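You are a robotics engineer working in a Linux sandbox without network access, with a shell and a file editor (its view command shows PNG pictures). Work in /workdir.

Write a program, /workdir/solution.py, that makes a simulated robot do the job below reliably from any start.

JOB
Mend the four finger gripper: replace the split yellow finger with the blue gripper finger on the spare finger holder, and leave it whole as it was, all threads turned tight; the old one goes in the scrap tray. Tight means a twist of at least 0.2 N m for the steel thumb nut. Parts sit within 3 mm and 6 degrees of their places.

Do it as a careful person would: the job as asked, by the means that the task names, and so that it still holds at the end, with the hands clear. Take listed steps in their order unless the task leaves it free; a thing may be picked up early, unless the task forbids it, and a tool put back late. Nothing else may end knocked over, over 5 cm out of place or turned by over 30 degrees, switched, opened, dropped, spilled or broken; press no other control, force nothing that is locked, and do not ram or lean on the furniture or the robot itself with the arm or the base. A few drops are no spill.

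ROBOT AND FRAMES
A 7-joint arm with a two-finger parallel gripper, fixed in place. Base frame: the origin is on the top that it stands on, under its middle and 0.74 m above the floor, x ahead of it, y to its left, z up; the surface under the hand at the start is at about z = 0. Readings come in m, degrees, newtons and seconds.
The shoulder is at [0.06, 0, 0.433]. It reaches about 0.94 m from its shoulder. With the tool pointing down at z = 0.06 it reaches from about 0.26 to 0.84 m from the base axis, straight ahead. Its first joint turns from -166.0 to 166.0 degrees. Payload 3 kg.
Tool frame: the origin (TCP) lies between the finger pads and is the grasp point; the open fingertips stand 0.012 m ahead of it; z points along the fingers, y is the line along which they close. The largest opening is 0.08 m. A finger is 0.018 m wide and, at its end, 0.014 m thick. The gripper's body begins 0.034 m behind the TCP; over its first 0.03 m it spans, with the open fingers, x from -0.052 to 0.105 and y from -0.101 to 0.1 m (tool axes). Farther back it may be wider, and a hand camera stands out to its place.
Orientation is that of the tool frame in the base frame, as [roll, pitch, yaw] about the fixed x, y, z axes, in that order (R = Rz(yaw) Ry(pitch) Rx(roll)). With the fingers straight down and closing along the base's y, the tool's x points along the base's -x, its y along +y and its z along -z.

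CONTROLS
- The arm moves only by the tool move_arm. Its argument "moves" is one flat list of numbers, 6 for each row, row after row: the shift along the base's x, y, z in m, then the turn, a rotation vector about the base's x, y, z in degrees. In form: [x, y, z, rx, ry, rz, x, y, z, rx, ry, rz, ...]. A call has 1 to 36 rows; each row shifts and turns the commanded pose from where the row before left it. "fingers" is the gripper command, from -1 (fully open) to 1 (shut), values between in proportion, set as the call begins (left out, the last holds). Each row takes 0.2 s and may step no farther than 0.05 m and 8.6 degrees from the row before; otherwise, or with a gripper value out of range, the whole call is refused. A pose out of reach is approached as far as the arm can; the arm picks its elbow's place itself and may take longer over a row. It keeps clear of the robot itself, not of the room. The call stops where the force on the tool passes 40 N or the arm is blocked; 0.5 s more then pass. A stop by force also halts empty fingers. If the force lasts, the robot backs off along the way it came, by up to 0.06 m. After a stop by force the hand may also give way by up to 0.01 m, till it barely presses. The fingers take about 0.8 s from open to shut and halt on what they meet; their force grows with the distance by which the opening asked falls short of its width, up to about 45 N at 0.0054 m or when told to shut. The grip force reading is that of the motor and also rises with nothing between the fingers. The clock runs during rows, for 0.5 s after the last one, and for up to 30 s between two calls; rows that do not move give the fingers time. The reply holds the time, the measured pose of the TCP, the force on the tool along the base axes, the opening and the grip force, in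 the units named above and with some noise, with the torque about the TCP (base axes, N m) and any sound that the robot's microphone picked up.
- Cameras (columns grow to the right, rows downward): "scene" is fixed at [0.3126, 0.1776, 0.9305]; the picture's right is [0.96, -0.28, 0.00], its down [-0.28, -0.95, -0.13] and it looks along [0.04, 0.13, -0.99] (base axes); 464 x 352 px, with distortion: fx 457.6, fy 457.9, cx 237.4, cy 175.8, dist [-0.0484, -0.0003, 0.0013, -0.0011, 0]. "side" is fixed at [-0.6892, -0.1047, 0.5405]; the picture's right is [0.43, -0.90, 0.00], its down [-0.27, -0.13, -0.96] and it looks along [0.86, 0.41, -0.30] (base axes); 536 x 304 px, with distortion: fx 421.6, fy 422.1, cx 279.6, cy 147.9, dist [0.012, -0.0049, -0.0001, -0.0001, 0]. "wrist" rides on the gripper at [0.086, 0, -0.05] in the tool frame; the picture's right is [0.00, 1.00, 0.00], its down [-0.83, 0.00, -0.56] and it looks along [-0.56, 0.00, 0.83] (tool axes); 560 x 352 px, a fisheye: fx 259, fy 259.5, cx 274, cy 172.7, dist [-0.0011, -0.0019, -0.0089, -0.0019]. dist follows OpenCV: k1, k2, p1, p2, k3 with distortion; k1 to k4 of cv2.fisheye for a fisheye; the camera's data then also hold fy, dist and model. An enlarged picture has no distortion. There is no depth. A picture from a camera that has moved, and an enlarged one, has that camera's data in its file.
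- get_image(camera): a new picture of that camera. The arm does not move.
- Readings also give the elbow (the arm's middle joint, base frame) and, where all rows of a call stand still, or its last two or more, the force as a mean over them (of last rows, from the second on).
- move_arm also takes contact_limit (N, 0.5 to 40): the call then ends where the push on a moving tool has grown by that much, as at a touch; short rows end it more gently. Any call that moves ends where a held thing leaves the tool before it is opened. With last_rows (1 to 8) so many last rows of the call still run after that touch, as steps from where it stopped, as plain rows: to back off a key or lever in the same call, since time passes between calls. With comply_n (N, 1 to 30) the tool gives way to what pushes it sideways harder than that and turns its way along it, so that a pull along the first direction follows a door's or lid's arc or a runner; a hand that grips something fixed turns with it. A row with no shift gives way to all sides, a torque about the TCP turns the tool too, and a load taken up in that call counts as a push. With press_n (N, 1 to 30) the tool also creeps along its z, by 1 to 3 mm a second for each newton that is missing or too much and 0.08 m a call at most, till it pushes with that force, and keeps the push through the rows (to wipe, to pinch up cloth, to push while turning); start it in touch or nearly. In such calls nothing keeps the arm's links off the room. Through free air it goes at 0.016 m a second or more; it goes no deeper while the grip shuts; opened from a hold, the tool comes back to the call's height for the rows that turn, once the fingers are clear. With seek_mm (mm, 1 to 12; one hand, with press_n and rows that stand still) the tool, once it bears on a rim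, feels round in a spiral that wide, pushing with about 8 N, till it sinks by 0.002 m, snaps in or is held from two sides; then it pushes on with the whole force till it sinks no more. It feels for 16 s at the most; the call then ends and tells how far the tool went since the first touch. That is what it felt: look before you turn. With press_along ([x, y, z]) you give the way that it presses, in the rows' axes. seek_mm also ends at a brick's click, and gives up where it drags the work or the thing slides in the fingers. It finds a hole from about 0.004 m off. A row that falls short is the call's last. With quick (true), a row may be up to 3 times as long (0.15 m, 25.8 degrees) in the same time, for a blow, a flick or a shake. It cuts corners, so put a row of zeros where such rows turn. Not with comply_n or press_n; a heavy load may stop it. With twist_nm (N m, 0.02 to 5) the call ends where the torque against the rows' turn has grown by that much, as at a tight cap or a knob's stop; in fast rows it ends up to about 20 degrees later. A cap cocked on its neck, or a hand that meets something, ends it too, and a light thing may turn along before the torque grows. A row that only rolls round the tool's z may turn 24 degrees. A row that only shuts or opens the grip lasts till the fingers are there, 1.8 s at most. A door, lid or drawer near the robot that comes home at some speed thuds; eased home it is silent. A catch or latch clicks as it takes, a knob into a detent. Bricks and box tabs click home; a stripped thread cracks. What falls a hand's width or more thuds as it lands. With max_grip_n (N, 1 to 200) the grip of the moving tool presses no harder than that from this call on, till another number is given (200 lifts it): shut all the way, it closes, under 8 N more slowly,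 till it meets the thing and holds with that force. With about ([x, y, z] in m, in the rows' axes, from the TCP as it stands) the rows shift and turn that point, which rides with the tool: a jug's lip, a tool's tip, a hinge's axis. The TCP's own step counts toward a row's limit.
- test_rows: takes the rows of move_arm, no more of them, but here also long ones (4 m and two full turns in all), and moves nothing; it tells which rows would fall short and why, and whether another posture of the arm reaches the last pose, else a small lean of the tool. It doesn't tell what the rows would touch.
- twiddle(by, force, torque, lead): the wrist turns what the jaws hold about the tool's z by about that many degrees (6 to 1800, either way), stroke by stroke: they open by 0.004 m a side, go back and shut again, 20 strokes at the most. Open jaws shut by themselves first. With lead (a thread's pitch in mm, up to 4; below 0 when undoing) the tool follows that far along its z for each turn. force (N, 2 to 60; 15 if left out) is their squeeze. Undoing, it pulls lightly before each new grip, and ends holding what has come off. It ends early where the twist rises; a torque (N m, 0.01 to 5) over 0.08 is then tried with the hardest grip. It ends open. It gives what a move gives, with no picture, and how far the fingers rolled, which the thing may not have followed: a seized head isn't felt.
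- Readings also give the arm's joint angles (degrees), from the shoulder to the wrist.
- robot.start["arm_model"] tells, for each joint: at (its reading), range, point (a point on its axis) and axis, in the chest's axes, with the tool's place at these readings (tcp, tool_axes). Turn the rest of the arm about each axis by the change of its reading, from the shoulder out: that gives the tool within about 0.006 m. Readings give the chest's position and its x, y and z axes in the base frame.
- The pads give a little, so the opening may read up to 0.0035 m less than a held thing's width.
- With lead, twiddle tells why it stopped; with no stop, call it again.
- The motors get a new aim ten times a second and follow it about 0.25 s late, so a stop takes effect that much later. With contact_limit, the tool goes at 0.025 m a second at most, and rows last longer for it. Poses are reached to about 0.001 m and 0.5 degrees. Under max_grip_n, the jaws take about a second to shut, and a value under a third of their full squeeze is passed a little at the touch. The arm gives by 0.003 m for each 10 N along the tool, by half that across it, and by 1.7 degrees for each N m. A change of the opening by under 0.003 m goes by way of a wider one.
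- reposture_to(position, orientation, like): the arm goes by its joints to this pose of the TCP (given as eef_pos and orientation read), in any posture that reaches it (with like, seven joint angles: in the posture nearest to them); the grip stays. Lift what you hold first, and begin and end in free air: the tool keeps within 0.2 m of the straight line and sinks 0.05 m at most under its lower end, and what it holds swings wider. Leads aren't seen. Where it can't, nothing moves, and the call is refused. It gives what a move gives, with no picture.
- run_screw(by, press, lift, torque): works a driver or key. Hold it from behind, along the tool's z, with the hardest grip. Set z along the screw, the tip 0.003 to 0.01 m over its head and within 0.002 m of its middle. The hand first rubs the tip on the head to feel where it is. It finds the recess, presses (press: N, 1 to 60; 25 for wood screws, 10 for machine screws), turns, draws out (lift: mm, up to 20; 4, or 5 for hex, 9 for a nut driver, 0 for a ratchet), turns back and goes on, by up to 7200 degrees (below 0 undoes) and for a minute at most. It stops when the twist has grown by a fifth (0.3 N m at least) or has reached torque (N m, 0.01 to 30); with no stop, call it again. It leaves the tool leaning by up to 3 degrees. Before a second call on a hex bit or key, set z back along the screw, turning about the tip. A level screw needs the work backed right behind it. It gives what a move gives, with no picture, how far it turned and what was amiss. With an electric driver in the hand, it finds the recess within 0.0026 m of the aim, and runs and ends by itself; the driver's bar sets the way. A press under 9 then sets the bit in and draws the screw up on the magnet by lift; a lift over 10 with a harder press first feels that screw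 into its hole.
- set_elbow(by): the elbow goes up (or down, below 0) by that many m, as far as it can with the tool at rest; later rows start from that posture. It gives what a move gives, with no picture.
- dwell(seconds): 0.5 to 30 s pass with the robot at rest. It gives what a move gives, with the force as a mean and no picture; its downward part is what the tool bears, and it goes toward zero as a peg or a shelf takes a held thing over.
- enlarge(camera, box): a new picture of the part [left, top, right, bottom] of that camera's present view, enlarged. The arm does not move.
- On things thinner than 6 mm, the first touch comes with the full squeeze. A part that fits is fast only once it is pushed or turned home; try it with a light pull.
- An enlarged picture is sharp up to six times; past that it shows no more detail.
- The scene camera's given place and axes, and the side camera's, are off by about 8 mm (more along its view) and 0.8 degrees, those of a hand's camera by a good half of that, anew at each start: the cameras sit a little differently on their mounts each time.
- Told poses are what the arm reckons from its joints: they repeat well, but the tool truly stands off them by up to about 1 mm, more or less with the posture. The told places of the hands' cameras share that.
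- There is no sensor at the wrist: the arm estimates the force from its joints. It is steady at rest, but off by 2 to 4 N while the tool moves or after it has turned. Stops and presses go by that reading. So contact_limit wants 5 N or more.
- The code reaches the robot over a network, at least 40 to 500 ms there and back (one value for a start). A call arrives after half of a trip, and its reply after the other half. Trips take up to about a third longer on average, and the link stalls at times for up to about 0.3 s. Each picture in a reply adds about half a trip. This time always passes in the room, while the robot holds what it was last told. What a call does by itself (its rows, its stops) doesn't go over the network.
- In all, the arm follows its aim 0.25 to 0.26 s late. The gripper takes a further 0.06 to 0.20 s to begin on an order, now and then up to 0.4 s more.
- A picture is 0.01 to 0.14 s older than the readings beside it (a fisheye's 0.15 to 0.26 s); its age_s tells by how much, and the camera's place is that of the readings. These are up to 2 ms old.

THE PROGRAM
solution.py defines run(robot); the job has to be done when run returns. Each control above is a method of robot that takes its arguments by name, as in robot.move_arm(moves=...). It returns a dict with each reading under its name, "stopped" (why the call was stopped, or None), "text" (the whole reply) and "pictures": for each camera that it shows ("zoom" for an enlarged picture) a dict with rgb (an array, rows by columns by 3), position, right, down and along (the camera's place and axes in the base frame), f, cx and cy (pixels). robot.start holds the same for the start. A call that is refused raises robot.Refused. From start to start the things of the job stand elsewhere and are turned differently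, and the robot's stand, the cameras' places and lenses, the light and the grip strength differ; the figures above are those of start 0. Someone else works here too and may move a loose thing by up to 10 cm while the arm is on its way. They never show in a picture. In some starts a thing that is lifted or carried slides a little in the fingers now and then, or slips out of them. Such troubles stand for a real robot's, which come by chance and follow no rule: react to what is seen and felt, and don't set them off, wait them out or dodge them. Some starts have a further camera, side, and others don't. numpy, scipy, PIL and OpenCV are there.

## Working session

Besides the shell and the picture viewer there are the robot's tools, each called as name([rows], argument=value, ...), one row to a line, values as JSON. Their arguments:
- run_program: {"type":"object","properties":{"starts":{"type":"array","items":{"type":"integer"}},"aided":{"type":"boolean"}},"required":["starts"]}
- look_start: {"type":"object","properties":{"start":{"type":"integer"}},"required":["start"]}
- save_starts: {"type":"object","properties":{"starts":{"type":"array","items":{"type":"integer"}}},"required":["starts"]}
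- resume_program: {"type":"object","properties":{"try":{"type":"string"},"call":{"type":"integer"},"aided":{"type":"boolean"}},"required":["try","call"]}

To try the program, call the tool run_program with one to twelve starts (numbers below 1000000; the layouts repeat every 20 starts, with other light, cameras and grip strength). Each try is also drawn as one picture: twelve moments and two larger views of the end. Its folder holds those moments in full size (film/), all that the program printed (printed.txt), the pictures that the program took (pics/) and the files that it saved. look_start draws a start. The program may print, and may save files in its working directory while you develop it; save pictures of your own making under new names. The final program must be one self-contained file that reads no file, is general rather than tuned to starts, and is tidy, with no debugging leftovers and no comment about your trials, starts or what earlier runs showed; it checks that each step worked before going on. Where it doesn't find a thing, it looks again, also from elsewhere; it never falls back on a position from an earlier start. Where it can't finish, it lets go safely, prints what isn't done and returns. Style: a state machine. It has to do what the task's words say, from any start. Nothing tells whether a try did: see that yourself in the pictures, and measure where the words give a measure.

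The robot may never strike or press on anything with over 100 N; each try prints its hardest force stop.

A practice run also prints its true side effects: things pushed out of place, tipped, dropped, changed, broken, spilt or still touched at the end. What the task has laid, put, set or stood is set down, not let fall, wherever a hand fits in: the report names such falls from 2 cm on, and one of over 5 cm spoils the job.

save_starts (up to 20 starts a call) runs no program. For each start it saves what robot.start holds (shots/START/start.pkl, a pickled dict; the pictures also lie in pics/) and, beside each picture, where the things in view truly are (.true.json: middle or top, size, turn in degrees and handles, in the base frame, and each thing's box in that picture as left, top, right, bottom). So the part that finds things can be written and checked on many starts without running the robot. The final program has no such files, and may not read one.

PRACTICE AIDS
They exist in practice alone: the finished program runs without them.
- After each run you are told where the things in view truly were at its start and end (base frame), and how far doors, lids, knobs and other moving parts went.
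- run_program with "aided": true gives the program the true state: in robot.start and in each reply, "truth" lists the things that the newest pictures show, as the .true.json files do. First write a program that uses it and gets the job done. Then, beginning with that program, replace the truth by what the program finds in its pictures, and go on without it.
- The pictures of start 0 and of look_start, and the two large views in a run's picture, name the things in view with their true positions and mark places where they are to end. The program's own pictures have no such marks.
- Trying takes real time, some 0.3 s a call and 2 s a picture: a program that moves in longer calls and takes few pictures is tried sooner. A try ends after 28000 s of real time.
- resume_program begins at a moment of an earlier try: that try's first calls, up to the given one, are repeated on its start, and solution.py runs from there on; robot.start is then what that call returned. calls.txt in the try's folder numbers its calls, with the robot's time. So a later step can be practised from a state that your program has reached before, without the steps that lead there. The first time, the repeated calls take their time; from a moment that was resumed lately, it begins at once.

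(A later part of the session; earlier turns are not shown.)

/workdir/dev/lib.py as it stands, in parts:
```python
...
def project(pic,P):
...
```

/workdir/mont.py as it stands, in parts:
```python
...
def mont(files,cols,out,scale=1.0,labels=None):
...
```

```bash
cd /workdir; cat dev/arm0.py dev/e8.py; cat dev/lib.py; ls runs/011_start18 runs/011_start18/pics | head -100; cat mont.py; cat tr.py
```

```text
import pickle
U=np.array([1,1,0])/2**.5; V=np.array([-1,1,0])/2**.5; Z=UP
np.set_printoptions(precision=4,suppress=True,linewidth=200)
class A0:
    def __init__(s,robot,C):
        s.r=robot; s.C=np.array(C,float); s.read(robot.start)
        st=robot.start if 'arm_model' in robot.start else None
        s.k=Kinematics(st or {'arm_model':AM,'chest position':[0,0,0.433]})
    def read(s,l):
        s.last=l; s.T=pose(l['eef_pos']); s.T[:3,:3]=Rotation.from_euler('xyz',l['orientation'],degrees=True).as_matrix(); s.q=np.array(l['joint angles'],float); return l
    def show(s,tag=''):
        l=s.last; print(tag,'t',l['t'],'p',l['eef_pos'],'o',l['orientation'],'F',l['wrist_force'],'T',l['ft_torque'],'op',l['opening'],'g',l['grasp_force'],'j',l['joint angles'],(l['stopped'] or '')[:90],[ (k,v) for k,v in l.items() if 'sound' in k or 'hear' in k])
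    def rows(s,R,**kw):
        R=list(R)
        while R:
            s.read(s.r.move_arm(moves=[float(x) for r in R[:36] for x in r],**kw)); R=R[36:]
            if s.last['stopped']: break
        return s.last['stopped']
    def go(s,*Ts,stride=0.03,hold=0,pre=0,**kw):
        P=[s.T]+along([s.T,*Ts],stride,8); R=[]
        for a,b in zip(P,P[1:]): R.append(list(np.round(b[:3,3],4)-np.round(a[:3,3],4))+list(difference(a,b)[1]))
        return s.rows([[0]*6]*pre+R+[[0]*6]*hold,**kw)
    def settle(s,T):
        for i in range(3):
            d,w=difference(s.T,T)
            if np.abs(d).max()<0.0003 and np.abs(w).max()<0.2: break
            s.go(T,hold=1)
    def grip(s,w,**kw): return s.rows([[0]*6]*2,fingers=float(np.clip(1-w/0.04,-1,1)),**kw)
    def health(s,Q,steps):
        h=np.full(len(Q),99.)
        for T in steps:
            N,ok=s.k.solve(Q,T,2); _,P,_=s.k.forward(N)
            h=np.minimum.reduce([h,s.k.margin(N),np.where(ok,99,-99),25-np.abs(N-Q).max(1),((P[:,2:4]-s.C)@V+0.2).min(1)*250,(np.linalg.norm(P[:,2:4,:2]-[-0.17,0.175],axis=2).min(1)-0.08)*250]); Q=N
        return h,Q
    def prepare(s,poses):
        steps=along(poses,0.02,6); h,_=s.health(s.q[None],between(s.T,poses[0],0.02,6)+steps)
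        if h[0]>8: s.go(poses[0]); return
        Q=s.k.postures(poses[0]); H,_=s.health(Q,steps); i=np.argmax(np.minimum(H,15)-0.01*np.abs(Q-s.q).max(1)); print('reposture',h,H[i],Q[i].round())
        o=Rotation.from_matrix(poses[0][:3,:3]).as_euler('xyz',degrees=True)
        s.read(s.r.reposture_to(position=poses[0][:3,3].tolist(),orientation=o.tolist(),like=Q[i].tolist())); s.show('reposted')
    def save(s,name,pic):
        pic=dict(pic,tool=s.T,opening=s.last['opening']); pickle.dump(pic,open(name+'.pkl','wb')); cv2.imwrite(name+'.png',pic['rgb'][...,::-1]); return pic
    def look(s,name,cam='wrist'):
        r=s.r.get_image(camera=cam); s.last=dict(s.last,truth=r.get('truth')); return s.save(name,r['pictures'][cam])
    def zoom(s,name,box,cam='wrist'):
        H,W={'wrist':(352,560),'side':(304,536),'scene':(352,464)}[cam]; box=np.clip(box,0,[W,H,W,H])
        r=s.r.enlarge(camera=cam,box=[int(b) for b in box]); s.last=dict(s.last,truth=r.get('truth')); return s.save(name,r['pictures']['zoom'])
    def at(s,name,P,rad,cam='wrist'):
        if cam=='wrist':
            X=apply(inverse(s.T),P)-[0.086,0,-0.05]; X=np.array([X[1],-0.83*X[0]-0.56*X[2],-0.56*X[0]+0.83*X[2]]); r=np.hypot(X[0],X[1]); t=np.arctan2(r,X[2]); u,v=259*t*X[:2]/r+[274,173]; h=259*rad/np.linalg.norm(X)
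        else:
            p=s.side; X=np.array([p['right'],p['down'],p['along']])@(P-p['position']); u,v=p['f']*X[:2]/X[2]+[p['cx'],p['cy']]; h=p['f']*rad/X[2]
        return s.zoom(name,[u-h,v-h,u+h,v+h],cam)
    def tru(s,name,near):
        T=[t for t in s.last.get('truth') or [] if name in t['name'] and 'centre' in t]
        T.sort(key=lambda t:np.linalg.norm(np.array(t['centre'])-near))
        return (T[0]['centre'],T[0]['yaw'],T[0]['tilt']) if T else None
AM= {'at': [79.89, -0.99, 2.11, 137.64, 0.06, 43.34, 81.97], 'range': [[-164.0, 164.0], [-99.0, 99.0], [-164.0, 164.0], [6.0, 174.0], [-164.0, 164.0], [-33.0, 179.0], [-209.0, 119.0]], 'point': [[0.06, 0.0, 0.0], [0.06, 0.0, 0.0], [0.059, -0.0054, 0.316], [0.0705, 0.0763, 0.3174], [0.1157, 0.3967, 0.0948], [0.1157, 0.3967, 0.0948], [0.1281, 0.4838, -0.0122]], 'axis': [[0.0, 0.0, 1.0], [-0.9845, 0.1756, 0.0], [-0.003, -0.0171, 0.9999], [-0.9903, 0.1393, -0.0006], [0.0961, 0.6797, -0.7272], [-0.9901, 0.14, 0.0001], [-0.0001, 0.0001, -1.0]], 'slides': [False, False, False, False, False, False, False], 'tcp': [0.128, 0.4839, -0.1122], 'tool_axes': [[-1.0, 0.0003, 0.0001], [0.0003, 1.0, 0.0001], [-0.0001, 0.0001, -1.0]]}
def run(robot):
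    C=np.array([0.3359,0.2864,0]); a=A0(robot,C); a.side=a.look('side','side'); print(list(robot.start))
    F=C+0.068*U; N=C-0.068*U
    # far nut is in the hand
    a.go(hand_pose(F+0.135*Z,225,20),hold=2); a.at('held_nut',a.T[:3,3]-0.015*Z,0.035); a.at('stud_side',F+0.105*Z,0.035,'side')
    P=C+0.25*U+0.15*V
    a.go(hand_pose(F+0.21*Z,225,20),hand_pose(P+0.21*Z,225,20),hand_pose(P+0.03*Z,225,20))
    a.go(hand_pose(P+0.005*Z,225,20),contact_limit=6); a.show('nut down'); a.grip(0.04); a.go(raised(a.T,0.04),hold=2); a.at('nut_table',P+0.01*Z,0.03); print(a.tru('nut',P))
    a.go(hand_pose(P+0.25*Z,225,17))
    P=C+0.04*U+0.17*V; y=45
    H=lambda p,z,yy=y: hand_pose(p+z*Z,yy,17)
    a.prepare([H(P,0.25),H(N,0.22),H(N,0.106),H(N,0.106,y-32),H(N,0.106,y+32),H(N,0.106),H(N,0.22),H(P,0.22),H(P,0.015),H(P,0.22)])
    a.go(H(N,0.22),H(N,0.13),fingers=0.1); a.go(H(N,0.106),contact_limit=8); a.show('at near')
    for i in range(50):
        z=0.106+i*64/360*0.00125*0.6
        a.go(H(N,z,y-32),fingers=0.15,pre=1); a.rows([[0]*6]+[[0,0,0,0,0,8]]*8,fingers=1,max_grip_n=30)
        if i>=28:
            z0=a.T[2,3]; a.rows([[0,0,0.002,0,0,0],[0]*6]); print(i,a.T[2,3]-z0)
            if a.T[2,3]-z0>0.0012: break
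            a.rows([[0,0,-0.002,0,0,0]])
    a.show('off'); a.go(raised(a.T,0.02),contact_limit=8); a.go(H(N,0.22),H(P,0.22),H(P,0.03)); a.go(H(P,0.005),contact_limit=6); a.show('nut down'); a.grip(0.04); a.go(H(P,0.22))
    a.go(H(N,0.22),H(N,0.125),hold=2); a.at('spacer_on',N+0.09*Z,0.03); a.at('spacer_side',N+0.09*Z,0.03,'side')
    a.go(H(N,0.0955),contact_limit=8); a.show('at spacer'); a.grip(0,max_grip_n=20); a.show('grip'); a.go(H(N,0.125),contact_limit=8,hold=2); a.show('lift'); a.at('held_spacer',N+0.105*Z,0.035); a.at('stud_side2',N+0.095*Z,0.03,'side')
    P=C-0.02*U+0.17*V
    a.go(H(N,0.22),H(P,0.22),H(P,0.03)); a.go(H(P,0.005),contact_limit=6); a.show('spacer down'); a.grip(0.04); a.go(raised(a.T,0.04),hold=2); a.at('spacer_table',P+0.01*Z,0.03); a.go(H(P,0.25))
    y=225; H=lambda p,z,yy=y: hand_pose(p+z*Z,yy,17); P=C+0.19*U+0.15*V
    a.prepare([H(P,0.25),H(F,0.22),H(F,0.095),H(F,0.22),H(P,0.22),H(P,0.015)])
    a.go(H(F,0.22),H(F,0.12)); a.go(H(F,0.0955),contact_limit=8); a.grip(0,max_grip_n=20); a.go(H(F,0.125),contact_limit=8)
    a.go(H(F,0.22),H(P,0.22),H(P,0.03)); a.go(H(P,0.005),contact_limit=6); a.show('spacer down'); a.grip(0.06); a.go(H(P,0.22),H(F,0.22),hold=2); a.at('plate_top',C+0.08*Z,0.11); a.show('end')
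import numpy as np, cv2, pickle, time
from scipy.spatial.transform import Rotation as Rot
def Rz(d): return Rot.from_euler('z',d,degrees=True)
def down(yaw,lean=0.0):
    return Rot.from_euler('xyz',[180,0,yaw],degrees=True)*Rot.from_euler('y',lean,degrees=True)
class Arm:
    def __init__(s,robot):
        s.r=robot; s.last=robot.start; s.sync(); s.n=0
    def sync(s):
        s.p=np.array(s.last['eef_pos'],float); s.R=Rot.from_euler('xyz',s.last['orientation'],degrees=True)
    def pos(s): return np.array(s.last['eef_pos'],float)
    def show(s,tag=''):
        l=s.last
        print(tag,'t',l['t'],'p',l['eef_pos'],'o',l['orientation'],'F',l['wrist_force'],'T',l['ft_torque'],'op',l['opening'],'g',l['grasp_force'],'stop',l['stopped'],'j',l['joint angles'])
    def go(s,p=None,R=None,step=0.04,turn=8.0,hold=0,**kw):
        p=s.p if p is None else np.array(p,float); R=s.R if R is None else R
        d=p-s.p; w=(R*s.R.inv()).as_rotvec(degrees=True)
        n=int(max(1,np.ceil(np.linalg.norm(d)/step),np.ceil(np.linalg.norm(w)/turn)))
        rows=[list(d/n)+list(w/n)]*n+[[0.]*6]*hold
        while rows:
            s.last=s.r.move_arm(moves=[float(x) for r in rows[:36] for x in r],**kw); rows=rows[36:]
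            if s.last['stopped']:
                s.sync(); return s.last
        s.p=p; s.R=R
        return s.last
    def save(s,name,pic):
        pickle.dump(pic,open(name+'.pkl','wb')); cv2.imwrite(name+'.png',pic['rgb'][...,::-1])
    def zoom(s,name,box,cam='wrist'):
        H,W={'wrist':(352,560),'side':(304,536),'scene':(352,464)}[cam]; box=np.clip(box,0,[W,H,W,H])
        r=s.r.enlarge(camera=cam,box=[int(b) for b in box]); s.save(name,r['pictures']['zoom']); return r['pictures']['zoom']
    def look(s,name,cam='wrist'):
        r=s.r.get_image(camera=cam); s.save(name,r['pictures'][cam]); return r['pictures'][cam]
def project(pic,P):
    P=np.atleast_2d(P)-pic['position']
    X=np.stack([P@pic['right'],P@pic['down'],P@pic['along']],-1)
    d=pic.get('dist'); f=pic['f']; fy=pic.get('fy',f)
    if pic.get('model')=='fisheye':
        r=np.hypot(X[:,0],X[:,1]); t=np.arctan2(r,X[:,2]); td=t*(1+d[0]*t**2+d[1]*t**4+d[2]*t**6+d[3]*t**8)
        x=X[:,0]*td/np.maximum(r,1e-9); y=X[:,1]*td/np.maximum(r,1e-9)
    else:
        x=X[:,0]/X[:,2]; y=X[:,1]/X[:,2]
        if d is not None:
            r2=x*x+y*y; k=1+d[0]*r2+d[1]*r2**2+d[4]*r2**3
            x,y=x*k+2*d[2]*x*y+d[3]*(r2+2*x*x), y*k+d[2]*(r2+2*y*y)+2*d[3]*x*y
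    return np.stack([f*x+pic['cx'],fy*y+pic['cy']],-1)
U=np.array([1,1,0])/2**.5; V=np.array([-1,1,0])/2**.5; Z=np.array([0,0,1.])
def tru(a,name,near=None):
    T=[t for t in a.last.get('truth',[]) if name in t['name'] and 'centre' in t]
    if not T: return None
    if near is not None: T.sort(key=lambda t:np.linalg.norm(np.array(t['centre'])-near))
    t=T[0]; return (t['centre'],t['yaw'],t['tilt'])
def outer(a,n,P,h=0.06,cam='side'):
    s=a.r.start['pictures'][cam]; u,v=project(s,P)[0]; h=h*s['f']/np.linalg.norm(P-s['position']); return a.zoom(n,[u-h,v-h,u+h,v+h],cam)
def fing(w): return float(np.clip(1-w/0.04,-1,1))
def rows(a,R,**kw):
    a.last=a.r.move_arm(moves=[float(x) for r in R for x in r],**kw)
    if a.last['stopped']: a.sync()
    else:
        for r in R: a.p=a.p+np.array(r[:3]); a.R=Rot.from_rotvec(r[3:],degrees=True)*a.R
    return a.last
def brief(a,tag):
    l=a.last; e=(a.pos()-a.p)*1000
    print(tag,'t',l['t'],'z',l['eef_pos'][2],'e',e.round(1),'o',l['orientation'],'F',l['wrist_force'],'T',l['ft_torque'],'op',l['opening'],'g',l['grasp_force'],(l['stopped'] or '')[:70],l.get('sound',''))
class Kin:
    def __init__(s,start):
        m=start['arm_model']; o=np.array(start['chest position'])
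        s.q0=np.array(m['at']); s.rng=np.array(m['range']); s.pt=np.array(m['point'])+o
        s.ax=np.array(m['axis']); s.ax/=np.linalg.norm(s.ax,axis=1)[:,None]
        s.tcp=np.array(m['tcp'])+o; s.R0=Rot.from_matrix(np.array(m['tool_axes']).T).as_matrix()
    def fk(s,q):
        R=np.eye(3); t=np.zeros(3); P=[];A=[]
        Rs=Rot.from_rotvec(s.ax*np.radians(q-s.q0)[:,None]).as_matrix()
        for i in range(7):
            P.append(R@s.pt[i]+t); A.append(R@s.ax[i])
            t=t+R@(s.pt[i]-Rs[i]@s.pt[i]); R=R@Rs[i]
        return R@s.tcp+t,R@s.R0,np.array(P),np.array(A)
    def step(s,q,p,R,n=30):
        q=np.array(q,float)
        for _ in range(n):
            x,Rx,P,A=s.fk(q); e=np.r_[p-x,Rot.from_matrix(R@Rx.T).as_rotvec()]
            if np.abs(e).max()<1e-5: return q,True
            J=np.vstack([np.cross(A,x-P).T,A.T]); dq=J.T@np.linalg.solve(J@J.T+1e-5*np.eye(6),e)
            q+=np.degrees(dq*min(1,0.3/np.abs(dq).max()))
        return q,False
def track(k,q,p1,R1,n=20):
    q=np.array(q,float); x,R,_,_=k.fk(q); w=(R1*Rot.from_matrix(R).inv()).as_rotvec(); Q=[q]
    for i in range(1,n+1):
        q,ok=k.step(q,x+(p1-x)*i/n,Rot.from_rotvec(w*i/n).as_matrix()@R); Q.append(q)
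    return np.array(Q)
def repost(a,k,q):
    x,R,_,_=k.fk(np.array(q)); o=Rot.from_matrix(R).as_euler('xyz',degrees=True)
    a.last=a.r.reposture_to(position=[float(v) for v in x],orientation=[float(v) for v in o],like=[float(v) for v in q]); a.sync()
def to(a,p=None,R=None,**kw):
    tp=a.p if p is None else p; tR=a.R if R is None else R
    a.sync(); d=np.array(tp)-a.p; w=(tR*a.R.inv()).as_rotvec(degrees=True); hold=kw.pop('hold',0); step=kw.pop('step',0.04)
    n=int(max(1,np.ceil(np.linalg.norm(d)/step),np.ceil(np.linalg.norm(w)/8)))
    D=np.diff(np.round(np.linspace(0,1,n+1)[:,None]*d,4),axis=0)
    R_=[list(x)+list(w/n) for x in D]+[[0]*6]*hold
    while R_:
        rows(a,R_[:36],**kw); R_=R_[36:]
        if a.last['stopped']: return a.last
    a.p=np.array(tp,float); a.R=tR
    return a.last
runs/011_start18:
calls.txt
film
film.png
held_nut.pkl
held_nut.png
held_spacer.pkl
held_spacer.png
nut_table.pkl
nut_table.png
pics
plate_top.pkl
plate_top.png
printed.txt
side.pkl
side.png
solution.py
spacer_on.pkl
spacer_on.png
spacer_side.pkl
spacer_side.png
spacer_table.pkl
spacer_table.png
stud_side.pkl
stud_side.png
stud_side2.pkl
stud_side2.png

runs/011_start18/pics:
207_side.json
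207_side.png
209_zoom.json
209_zoom.png
210_zoom.json
210_zoom.png
216_zoom.json
216_zoom.png
316_zoom.json
316_zoom.png
317_zoom.json
317_zoom.png
321_zoom.json
321_zoom.png
322_zoom.json
322_zoom.png
328_zoom.json
328_zoom.png
340_zoom.json
340_zoom.png
import sys,cv2,numpy as np
def mont(files,cols,out,scale=1.0,labels=None):
    ims=[cv2.imread(f) if isinstance(f,str) else f for f in files]
    ims=[cv2.resize(i,None,fx=scale,fy=scale,interpolation=cv2.INTER_CUBIC if scale>1 else cv2.INTER_AREA) for i in ims]
    h=max(i.shape[0] for i in ims);w=max(i.shape[1] for i in ims)
    rows=(len(ims)+cols-1)//cols
    M=np.zeros((rows*h,cols*w,3),np.uint8)
    for k,i in enumerate(ims):
        r,c=divmod(k,cols);M[r*h:r*h+i.shape[0],c*w:c*w+i.shape[1]]=i
        lab=labels[k] if labels else (files[k][-28:] if isinstance(files[k],str) else str(k))
        cv2.putText(M,lab,(c*w+3,r*h+12),0,0.4,(0,255,255),1)
    cv2.imwrite(out,M)
if __name__=='__main__':
    mont(sys.argv[4:],int(sys.argv[2]),sys.argv[1],float(sys.argv[3]))
import json,glob,pickle
for s in range(20):
    th={}
    for f in sorted(glob.glob(f'shots/{s}/pics/*.true.json')):
        for t in json.load(open(f))['things']:
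            th[(t['name'],tuple(t.get('centre',t.get('top'))))]=t
    st=pickle.load(open(f'shots/{s}/start.pkl','rb'))
    print('---',s,st['eef_pos'],st['orientation'],list(st['pictures']))
    for k,t in sorted(th.items()):
        print('  ',k[0],k[1],t['size'],t['yaw'],t.get('foot_top_z'))
```

```bash
cd /workdir; R=runs/011_start18; python3 mont.py v/a.png 3 0.9 $R/held_nut.png $R/stud_side.png $R/nut_table.png $R/spacer_on.png $R/spacer_side.png $R/held_spacer.png $R/stud_side2.png $R/spacer_table.png $R/plate_top.png; tail -20 $R/printed.txt; tail -5 $R/calls.txt
```

```text
([0.407, 0.569, 0.008], -160.0, 0)
reposture [-208.3075] -22.41950436554807 [ -21.   39.   83.  145.  -81.   42. -100.]
reposted t 326.7 p [0.2439, 0.4349, 0.2497] o [-180.0, -17.1, 44.9] F [-4.0, 0.1, 0.4] T [0.12, -0.3, 0.04] op 0.0406 g 0.0 j [-20.5, 36.9, 82.6, 145.1, -80.4, 39.8, -100.4]  []
at near t 333.9 p [0.2869, 0.2379, 0.1054] o [179.9, -17.0, 45.0] F [1.0, 0.0, 0.6] T [-0.02, 0.17, -0.03] op 0.0365 g 0.0 j [-0.4, 27.3, 31.5, 151.0, -142.5, 14.1, -56.8]  []
28 0.0
29 0.0
30 0.0
31 0.0
32 0.0
33 0.001799999999999996
off t 552.6 p [0.2876, 0.238, 0.1123] o [179.8, -16.9, 77.2] F [2.1, -8.9, -1.3] T [-0.42, -0.18, -0.11] op 0.0248 g 24.8 j [-14.7, 33.0, 37.4, 149.3, -138.2, 7.3, -102.5]  []
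nut down t 560.9 p [0.2441, 0.4343, 0.0152] o [179.9, -17.2, 45.2] F [0.2, 0.6, -0.5] T [-0.07, 0.01, 0.05] op 0.0248 g 23.9 j [38.4, 49.0, 19.5, 123.8, -118.7, 18.2, -58.5] stopped in row 1: the force on the tool changed by as much as was asked; the commanded pos []
at spacer t 570.9 p [0.2879, 0.2385, 0.0957] o [-179.7, -17.0, 44.6] F [0.8, -0.3, -0.8] T [0.06, 0.1, 0.06] op 0.0398 g 0.0 j [-6.7, 31.5, 35.5, 151.0, -140.6, 17.4, -62.1]  []
grip t 573.2 p [0.2879, 0.2385, 0.0956] o [-179.7, -17.0, 44.6] F [0.8, 0.6, -1.2] T [-0.04, 0.1, 0.04] op 0.0192 g 20.1 j [-6.7, 31.5, 35.5, 151.0, -140.6, 17.5, -62.1]  []
lift t 575.6 p [0.288, 0.2374, 0.1247] o [179.7, -17.0, 45.2] F [0.7, -0.6, -1.4] T [-0.1, 0.02, 0.01] op 0.0192 g 19.5 j [-6.5, 24.1, 36.5, 153.2, -136.9, 12.7, -63.3]  []
spacer down t 582.9 p [0.2022, 0.3927, 0.016] o [179.9, -17.2, 45.0] F [-1.2, -0.6, 1.2] T [0.09, -0.04, -0.01] op 0.0179 g 19.8 j [40.7, 45.8, 19.7, 131.5, -128.1, 20.9, -45.0] stopped in row 1: the force on the tool changed by as much as was asked; the commanded pos []
reposture [-145.7487] 16.228045884487344 [106.  51. -59.  96.  45.  79. -12.]
reposted t 592.2 p [0.3636, 0.5271, 0.2501] o [-179.9, -17.2, -135.0] F [2.6, -2.0, -0.4] T [0.13, 0.2, -0.28] op 0.04 g 0.1 j [103.3, 48.1, -55.6, 95.9, 41.0, 77.7, -10.3]  []
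spacer down t 607.2 p [0.3645, 0.5268, 0.0156] o [-179.7, -17.0, -135.0] F [1.0, -0.8, -0.4] T [0.0, 0.1, 0.02] op 0.0192 g 20.5 j [92.6, 71.0, -40.3, 86.4, 53.0, 61.9, -13.5] stopped in row 1: the force on the tool changed by as much as was asked; the commanded pos []
end t 612.7 p [0.3834, 0.3344, 0.2198] o [179.6, -17.0, -134.9] F [-1.2, -1.0, 1.4] T [0.08, -0.12, 0.09] op 0.0599 g 0.1 j [110.9, 35.2, -65.5, 129.3, 37.5, 60.4, -26.3]  []
286 605.5 s move_arm
287 607.2 s move_arm
288 608.8 s move_arm
289 612.7 s move_arm
290 612.9 s enlarge
```

View /workdir/v/a.png

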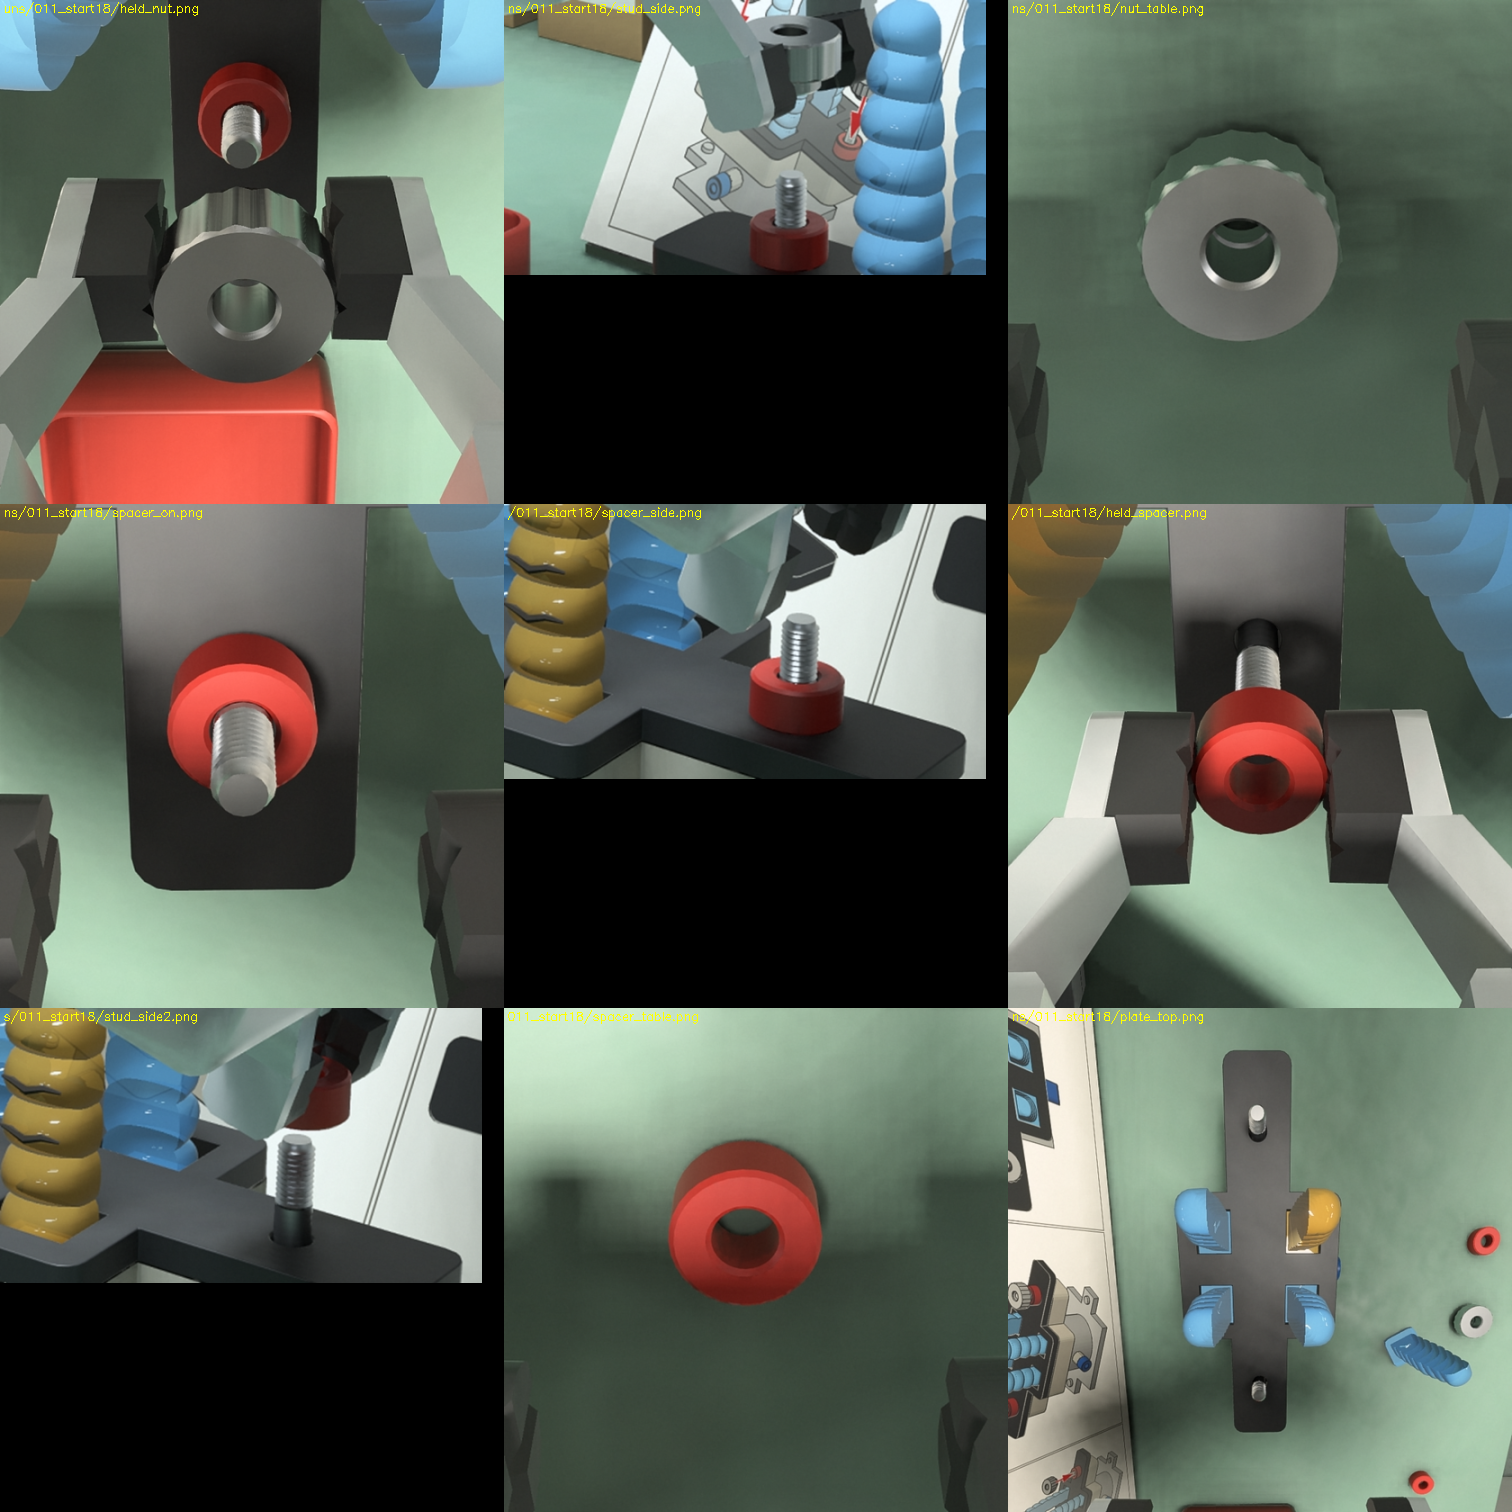

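View /workdir/start0/pics/000_scene.png

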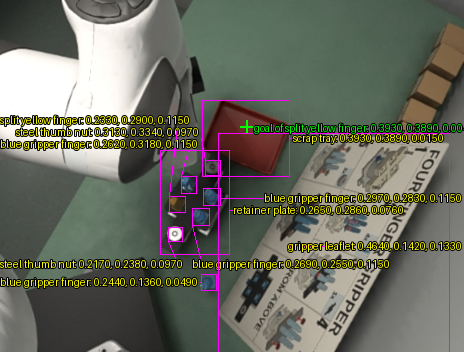

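```bash
cd /workdir; cat t4.py; python3 tr.py | sed -n '1,60p'
```

```text
import sys; sys.path.insert(0,'dev')
from lib import *; from mont import mont
def rect(pic,z,x0=-0.25,x1=0.9,y0=-0.3,y1=0.85,res=0.002):
    xs=np.arange(x0,x1,res); ys=np.arange(y1,y0,-res); X,Y=np.meshgrid(xs,ys)
    uv=project(pic,np.stack([X.ravel(),Y.ravel(),np.full(X.size,z)],1)).astype(np.float32).reshape(*X.shape,2)
    im=cv2.remap(np.ascontiguousarray(pic['rgb'][...,::-1]),uv[...,0],uv[...,1],cv2.INTER_LINEAR)
    for x in np.arange(-0.3,0.9,0.1):
        for y in np.arange(-0.3,0.9,0.1):
            cv2.circle(im,(int(round((x-x0)/res)),int(round((y1-y)/res))),3 if abs(x)<1e-6 or abs(y)<1e-6 else 1,(0,255,255),-1)
    return im
if __name__=='__main__':
  ims=[];lab=[]
  for s,c,z in [(9,'scene',0.1),(11,'side',0.1),(1,'side',0.1),(9,'scene',0),(16,'scene',0),(1,'scene',0)]:
    ims.append(rect(pickle.load(open(f'shots/{s}/start.pkl','rb'))['pictures'][c],z)); lab.append(f'{s} {c} {z}')
  mont(ims,3,'v/a.png',1,lab)
--- 0 [0.2792, 0.3965, 0.3261] [-180.0, 0.0, 180.0] ['scene', 'wrist', 'side']
   blue gripper finger (0.244, 0.136, 0.049) [0.026, 0.026, 0.098] -9.0 [0.0, 0.098]
   blue gripper finger (0.262, 0.318, 0.115) [0.026, 0.026, 0.098] 135.0 [0.066, 0.164]
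   blue gripper finger (0.269, 0.255, 0.115) [0.026, 0.026, 0.098] -45.0 [0.066, 0.164]
   blue gripper finger (0.297, 0.283, 0.115) [0.026, 0.026, 0.098] -45.0 [0.066, 0.164]
   gripper leaflet (0.464, 0.142, 0.133) [0.42, 0.193, 0.265] -138.0 [0.0, 0.265]
   mend scrap (0.393, 0.389, 0.004) [0.144, 0.104] 142.0 None
   red spacer (0.217, 0.238, 0.085) [0.02, 0.02, 0.01] -135.0 [0.08, 0.09]
   retainer plate (0.265, 0.286, 0.076) [0.204, 0.09, 0.008] -135.0 [0.072, 0.08]
   scrap tray (0.393, 0.389, 0.015) [0.15, 0.11, 0.03] 142.0 [0.0, 0.03]
   split yellow finger (0.233, 0.29, 0.115) [0.026, 0.026, 0.098] 135.0 [0.066, 0.164]
   steel thumb nut (0.217, 0.238, 0.097) [0.026, 0.026, 0.015] -135.0 [0.09, 0.105]
   steel thumb nut (0.313, 0.334, 0.097) [0.026, 0.026, 0.015] -135.0 [0.09, 0.105]
--- 1 [0.3248, 0.3604, 0.3206] [180.0, -0.1, 179.9] ['scene', 'wrist', 'side']
   blue gripper finger (0.207, 0.304, 0.049) [0.026, 0.026, 0.098] 178.0 [0.0, 0.098]
   blue gripper finger (0.332, 0.247, 0.115) [0.026, 0.026, 0.098] 135.0 [0.066, 0.164]
   blue gripper finger (0.339, 0.184, 0.115) [0.026, 0.026, 0.098] -45.0 [0.066, 0.164]
   blue gripper finger (0.368, 0.212, 0.115) [0.026, 0.026, 0.098] -45.0 [0.066, 0.164]
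   gripper leaflet (0.481, 0.005, 0.133) [0.42, 0.193, 0.265] -134.0 [0.0, 0.265]
   mend scrap (0.555, 0.407, 0.004) [0.144, 0.104] -135.0 None
   red spacer (0.288, 0.168, 0.085) [0.02, 0.02, 0.01] -135.0 [0.08, 0.09]
   red spacer (0.384, 0.264, 0.085) [0.02, 0.02, 0.01] -135.0 [0.08, 0.09]
   retainer plate (0.336, 0.216, 0.076) [0.204, 0.09, 0.008] -135.0 [0.072, 0.08]
   scrap tray (0.555, 0.407, 0.015) [0.15, 0.11, 0.03] -135.0 [0.0, 0.03]
   split yellow finger (0.304, 0.219, 0.115) [0.026, 0.026, 0.098] 135.0 [0.066, 0.164]
   steel thumb nut (0.288, 0.168, 0.097) [0.026, 0.026, 0.015] -135.0 [0.09, 0.105]
   steel thumb nut (0.384, 0.264, 0.097) [0.026, 0.026, 0.015] -135.0 [0.09, 0.105]
--- 2 [0.2467, 0.4185, 0.2867] [180.0, 0.0, -180.0] ['scene', 'wrist', 'side']
   blue gripper finger (0.193, 0.271, 0.049) [0.026, 0.026, 0.098] -39.0 [0.0, 0.098]
   blue gripper finger (0.403, 0.318, 0.115) [0.026, 0.026, 0.098] 135.0 [0.066, 0.164]
   blue gripper finger (0.41, 0.255, 0.115) [0.026, 0.026, 0.098] -45.0 [0.066, 0.164]
   blue gripper finger (0.438, 0.283, 0.115) [0.026, 0.026, 0.098] -45.0 [0.066, 0.164]
   mend scrap (0.626, 0.477, 0.004) [0.144, 0.104] -135.0 None
   red spacer (0.359, 0.238, 0.085) [0.02, 0.02, 0.01] -135.0 [0.08, 0.09]
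   red spacer (0.455, 0.334, 0.085) [0.02, 0.02, 0.01] -135.0 [0.08, 0.09]
   retainer plate (0.407, 0.286, 0.076) [0.204, 0.09, 0.008] -135.0 [0.072, 0.08]
   spare finger holder (0.166, 0.187, 0.007) [0.06, 0.06, 0.014] -135.0 [0.0, 0.014]
   split yellow finger (0.375, 0.29, 0.115) [0.026, 0.026, 0.098] 135.0 [0.066, 0.164]
   steel thumb nut (0.359, 0.238, 0.097) [0.026, 0.026, 0.015] -135.0 [0.09, 0.105]
   steel thumb nut (0.455, 0.334, 0.097) [0.026, 0.026, 0.015] -135.0 [0.09, 0.105]
--- 3 [0.3375, 0.416, 0.2834] [180.0, 0.0, -180.0] ['scene', 'wrist', 'side']
   blue gripper finger (0.332, 0.247, 0.115) [0.026, 0.026, 0.098] 135.0 [0.066, 0.164]
   blue gripper finger (0.339, 0.184, 0.115) [0.026, 0.026, 0.098] -45.0 [0.066, 0.164]
   blue gripper finger (0.342, 0.106, 0.049) [0.026, 0.026, 0.098] 106.0 [0.0, 0.098]
   blue gripper finger (0.368, 0.212, 0.115) [0.026, 0.026, 0.098] -45.0 [0.066, 0.164]
   gripper leaflet (0.527, 0.063, 0.133) [0.42, 0.193, 0.265] -134.0 [0.0, 0.265]
   mend scrap (0.555, 0.407, 0.004) [0.144, 0.104] -135.0 None
   red spacer (0.288, 0.168, 0.085) [0.02, 0.02, 0.01] -135.0 [0.08, 0.09]
   red spacer (0.384, 0.264, 0.085) [0.02, 0.02, 0.01] -135.0 [0.08, 0.09]
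   retainer plate (0.336, 0.216, 0.076) [0.204, 0.09, 0.008] -135.0 [0.072, 0.08]
   scrap tray (0.555, 0.407, 0.015) [0.15, 0.11, 0.03] -135.0 [0.0, 0.03]
   split yellow finger (0.304, 0.219, 0.115) [0.026, 0.026, 0.098] 135.0 [0.066, 0.164]
   steel thumb nut (0.288, 0.168, 0.097) [0.026, 0.026, 0.015] -135.0 [0.09, 0.105]
   steel thumb nut (0.384, 0.264, 0.097) [0.026, 0.026, 0.015] -135.0 [0.09, 0.105]
--- 4 [0.4137, 0.1619, 0.3261] [179.9, 0.0, 179.9] ['scene', 'wrist', 'side']
   blue gripper finger (0.332, 0.247, 0.115) [0.026, 0.026, 0.098] 135.0 [0.066, 0.164]
   blue gripper finger (0.335, 0.348, 0.049) [0.026, 0.026, 0.098] 76.0 [0.0, 0.098]
   blue gripper finger (0.339, 0.184, 0.115) [0.026, 0.026, 0.098] -45.0 [0.066, 0.164]
   blue gripper finger (0.368, 0.212, 0.115) [0.026, 0.026, 0.098] -45.0 [0.066, 0.164]
   gripper leaflet (0.483, 0.043, 0.133) [0.42, 0.193, 0.265] -132.0 [0.0, 0.265]
```

```bash
cd /workdir; cat > t7.py <<'E'
import sys,json,glob; sys.path.insert(0,'dev')
from lib import *; from mont import mont
def truth(s):
    th={}
    for f in sorted(glob.glob(f'shots/{s}/pics/*.true.json')):
        for t in json.load(open(f))['things']:
            th[(t['name'],tuple(t.get('centre',t.get('top'))))]=t
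    return th
if __name__=='__main__':
  ims=[];lab=[]
  res=0.0025;u0,u1,v0,v1=-0.55,0.45,-0.45,0.35
  for s in range(20):
    th=truth(s); C=[np.array(k[1]) for k in th if k[0]=='retainer plate'][0]*[1,1,0]
    st=pickle.load(open(f'shots/{s}/start.pkl','rb'));pic=st['pictures']['scene']
    uu,vv=np.meshgrid(np.arange(u0,u1,res),np.arange(v1,v0,-res))
    uv=project(pic,C+uu.reshape(-1,1)*U+vv.reshape(-1,1)*V).astype(np.float32).reshape(*uu.shape,2)
    im=cv2.remap(np.ascontiguousarray(pic['rgb'][...,::-1]),uv[...,0],uv[...,1],cv2.INTER_LINEAR)
    px=lambda P:(int(((P-C)@U-u0)/res),int((v1-(P-C)@V)/res))
    for k,t in th.items():
        if k[0] in('mend scrap',):continue
        c=np.array(k[1]);a=np.radians(t['yaw']);e1=np.array([np.cos(a),np.sin(a),0])*t['size'][0]/2;e2=np.array([-np.sin(a),np.cos(a),0])*t['size'][1]/2
        cv2.polylines(im,[np.array([px(c+e1+e2),px(c+e1-e2),px(c-e1-e2),px(c-e1+e2)])],True,(255,0,255),1)
    cv2.circle(im,px(np.array([0.06,0,0])),int(0.26/res),(0,255,255),1);cv2.circle(im,px(np.array([0.06,0,0])),int(0.75/res),(0,255,255),1)
    cv2.polylines(im,[np.array([px(np.array([x,y,0])) for x,y in [(-.2,.22),(.145,.22),(.145,-.22),(-.2,-.22)]])],True,(0,128,255),1)
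    ims.append(im);lab.append(str(s))
  mont(ims,4,'v/a.png',1,lab)
E
python3 t7.py
```

```text
(no output)
```

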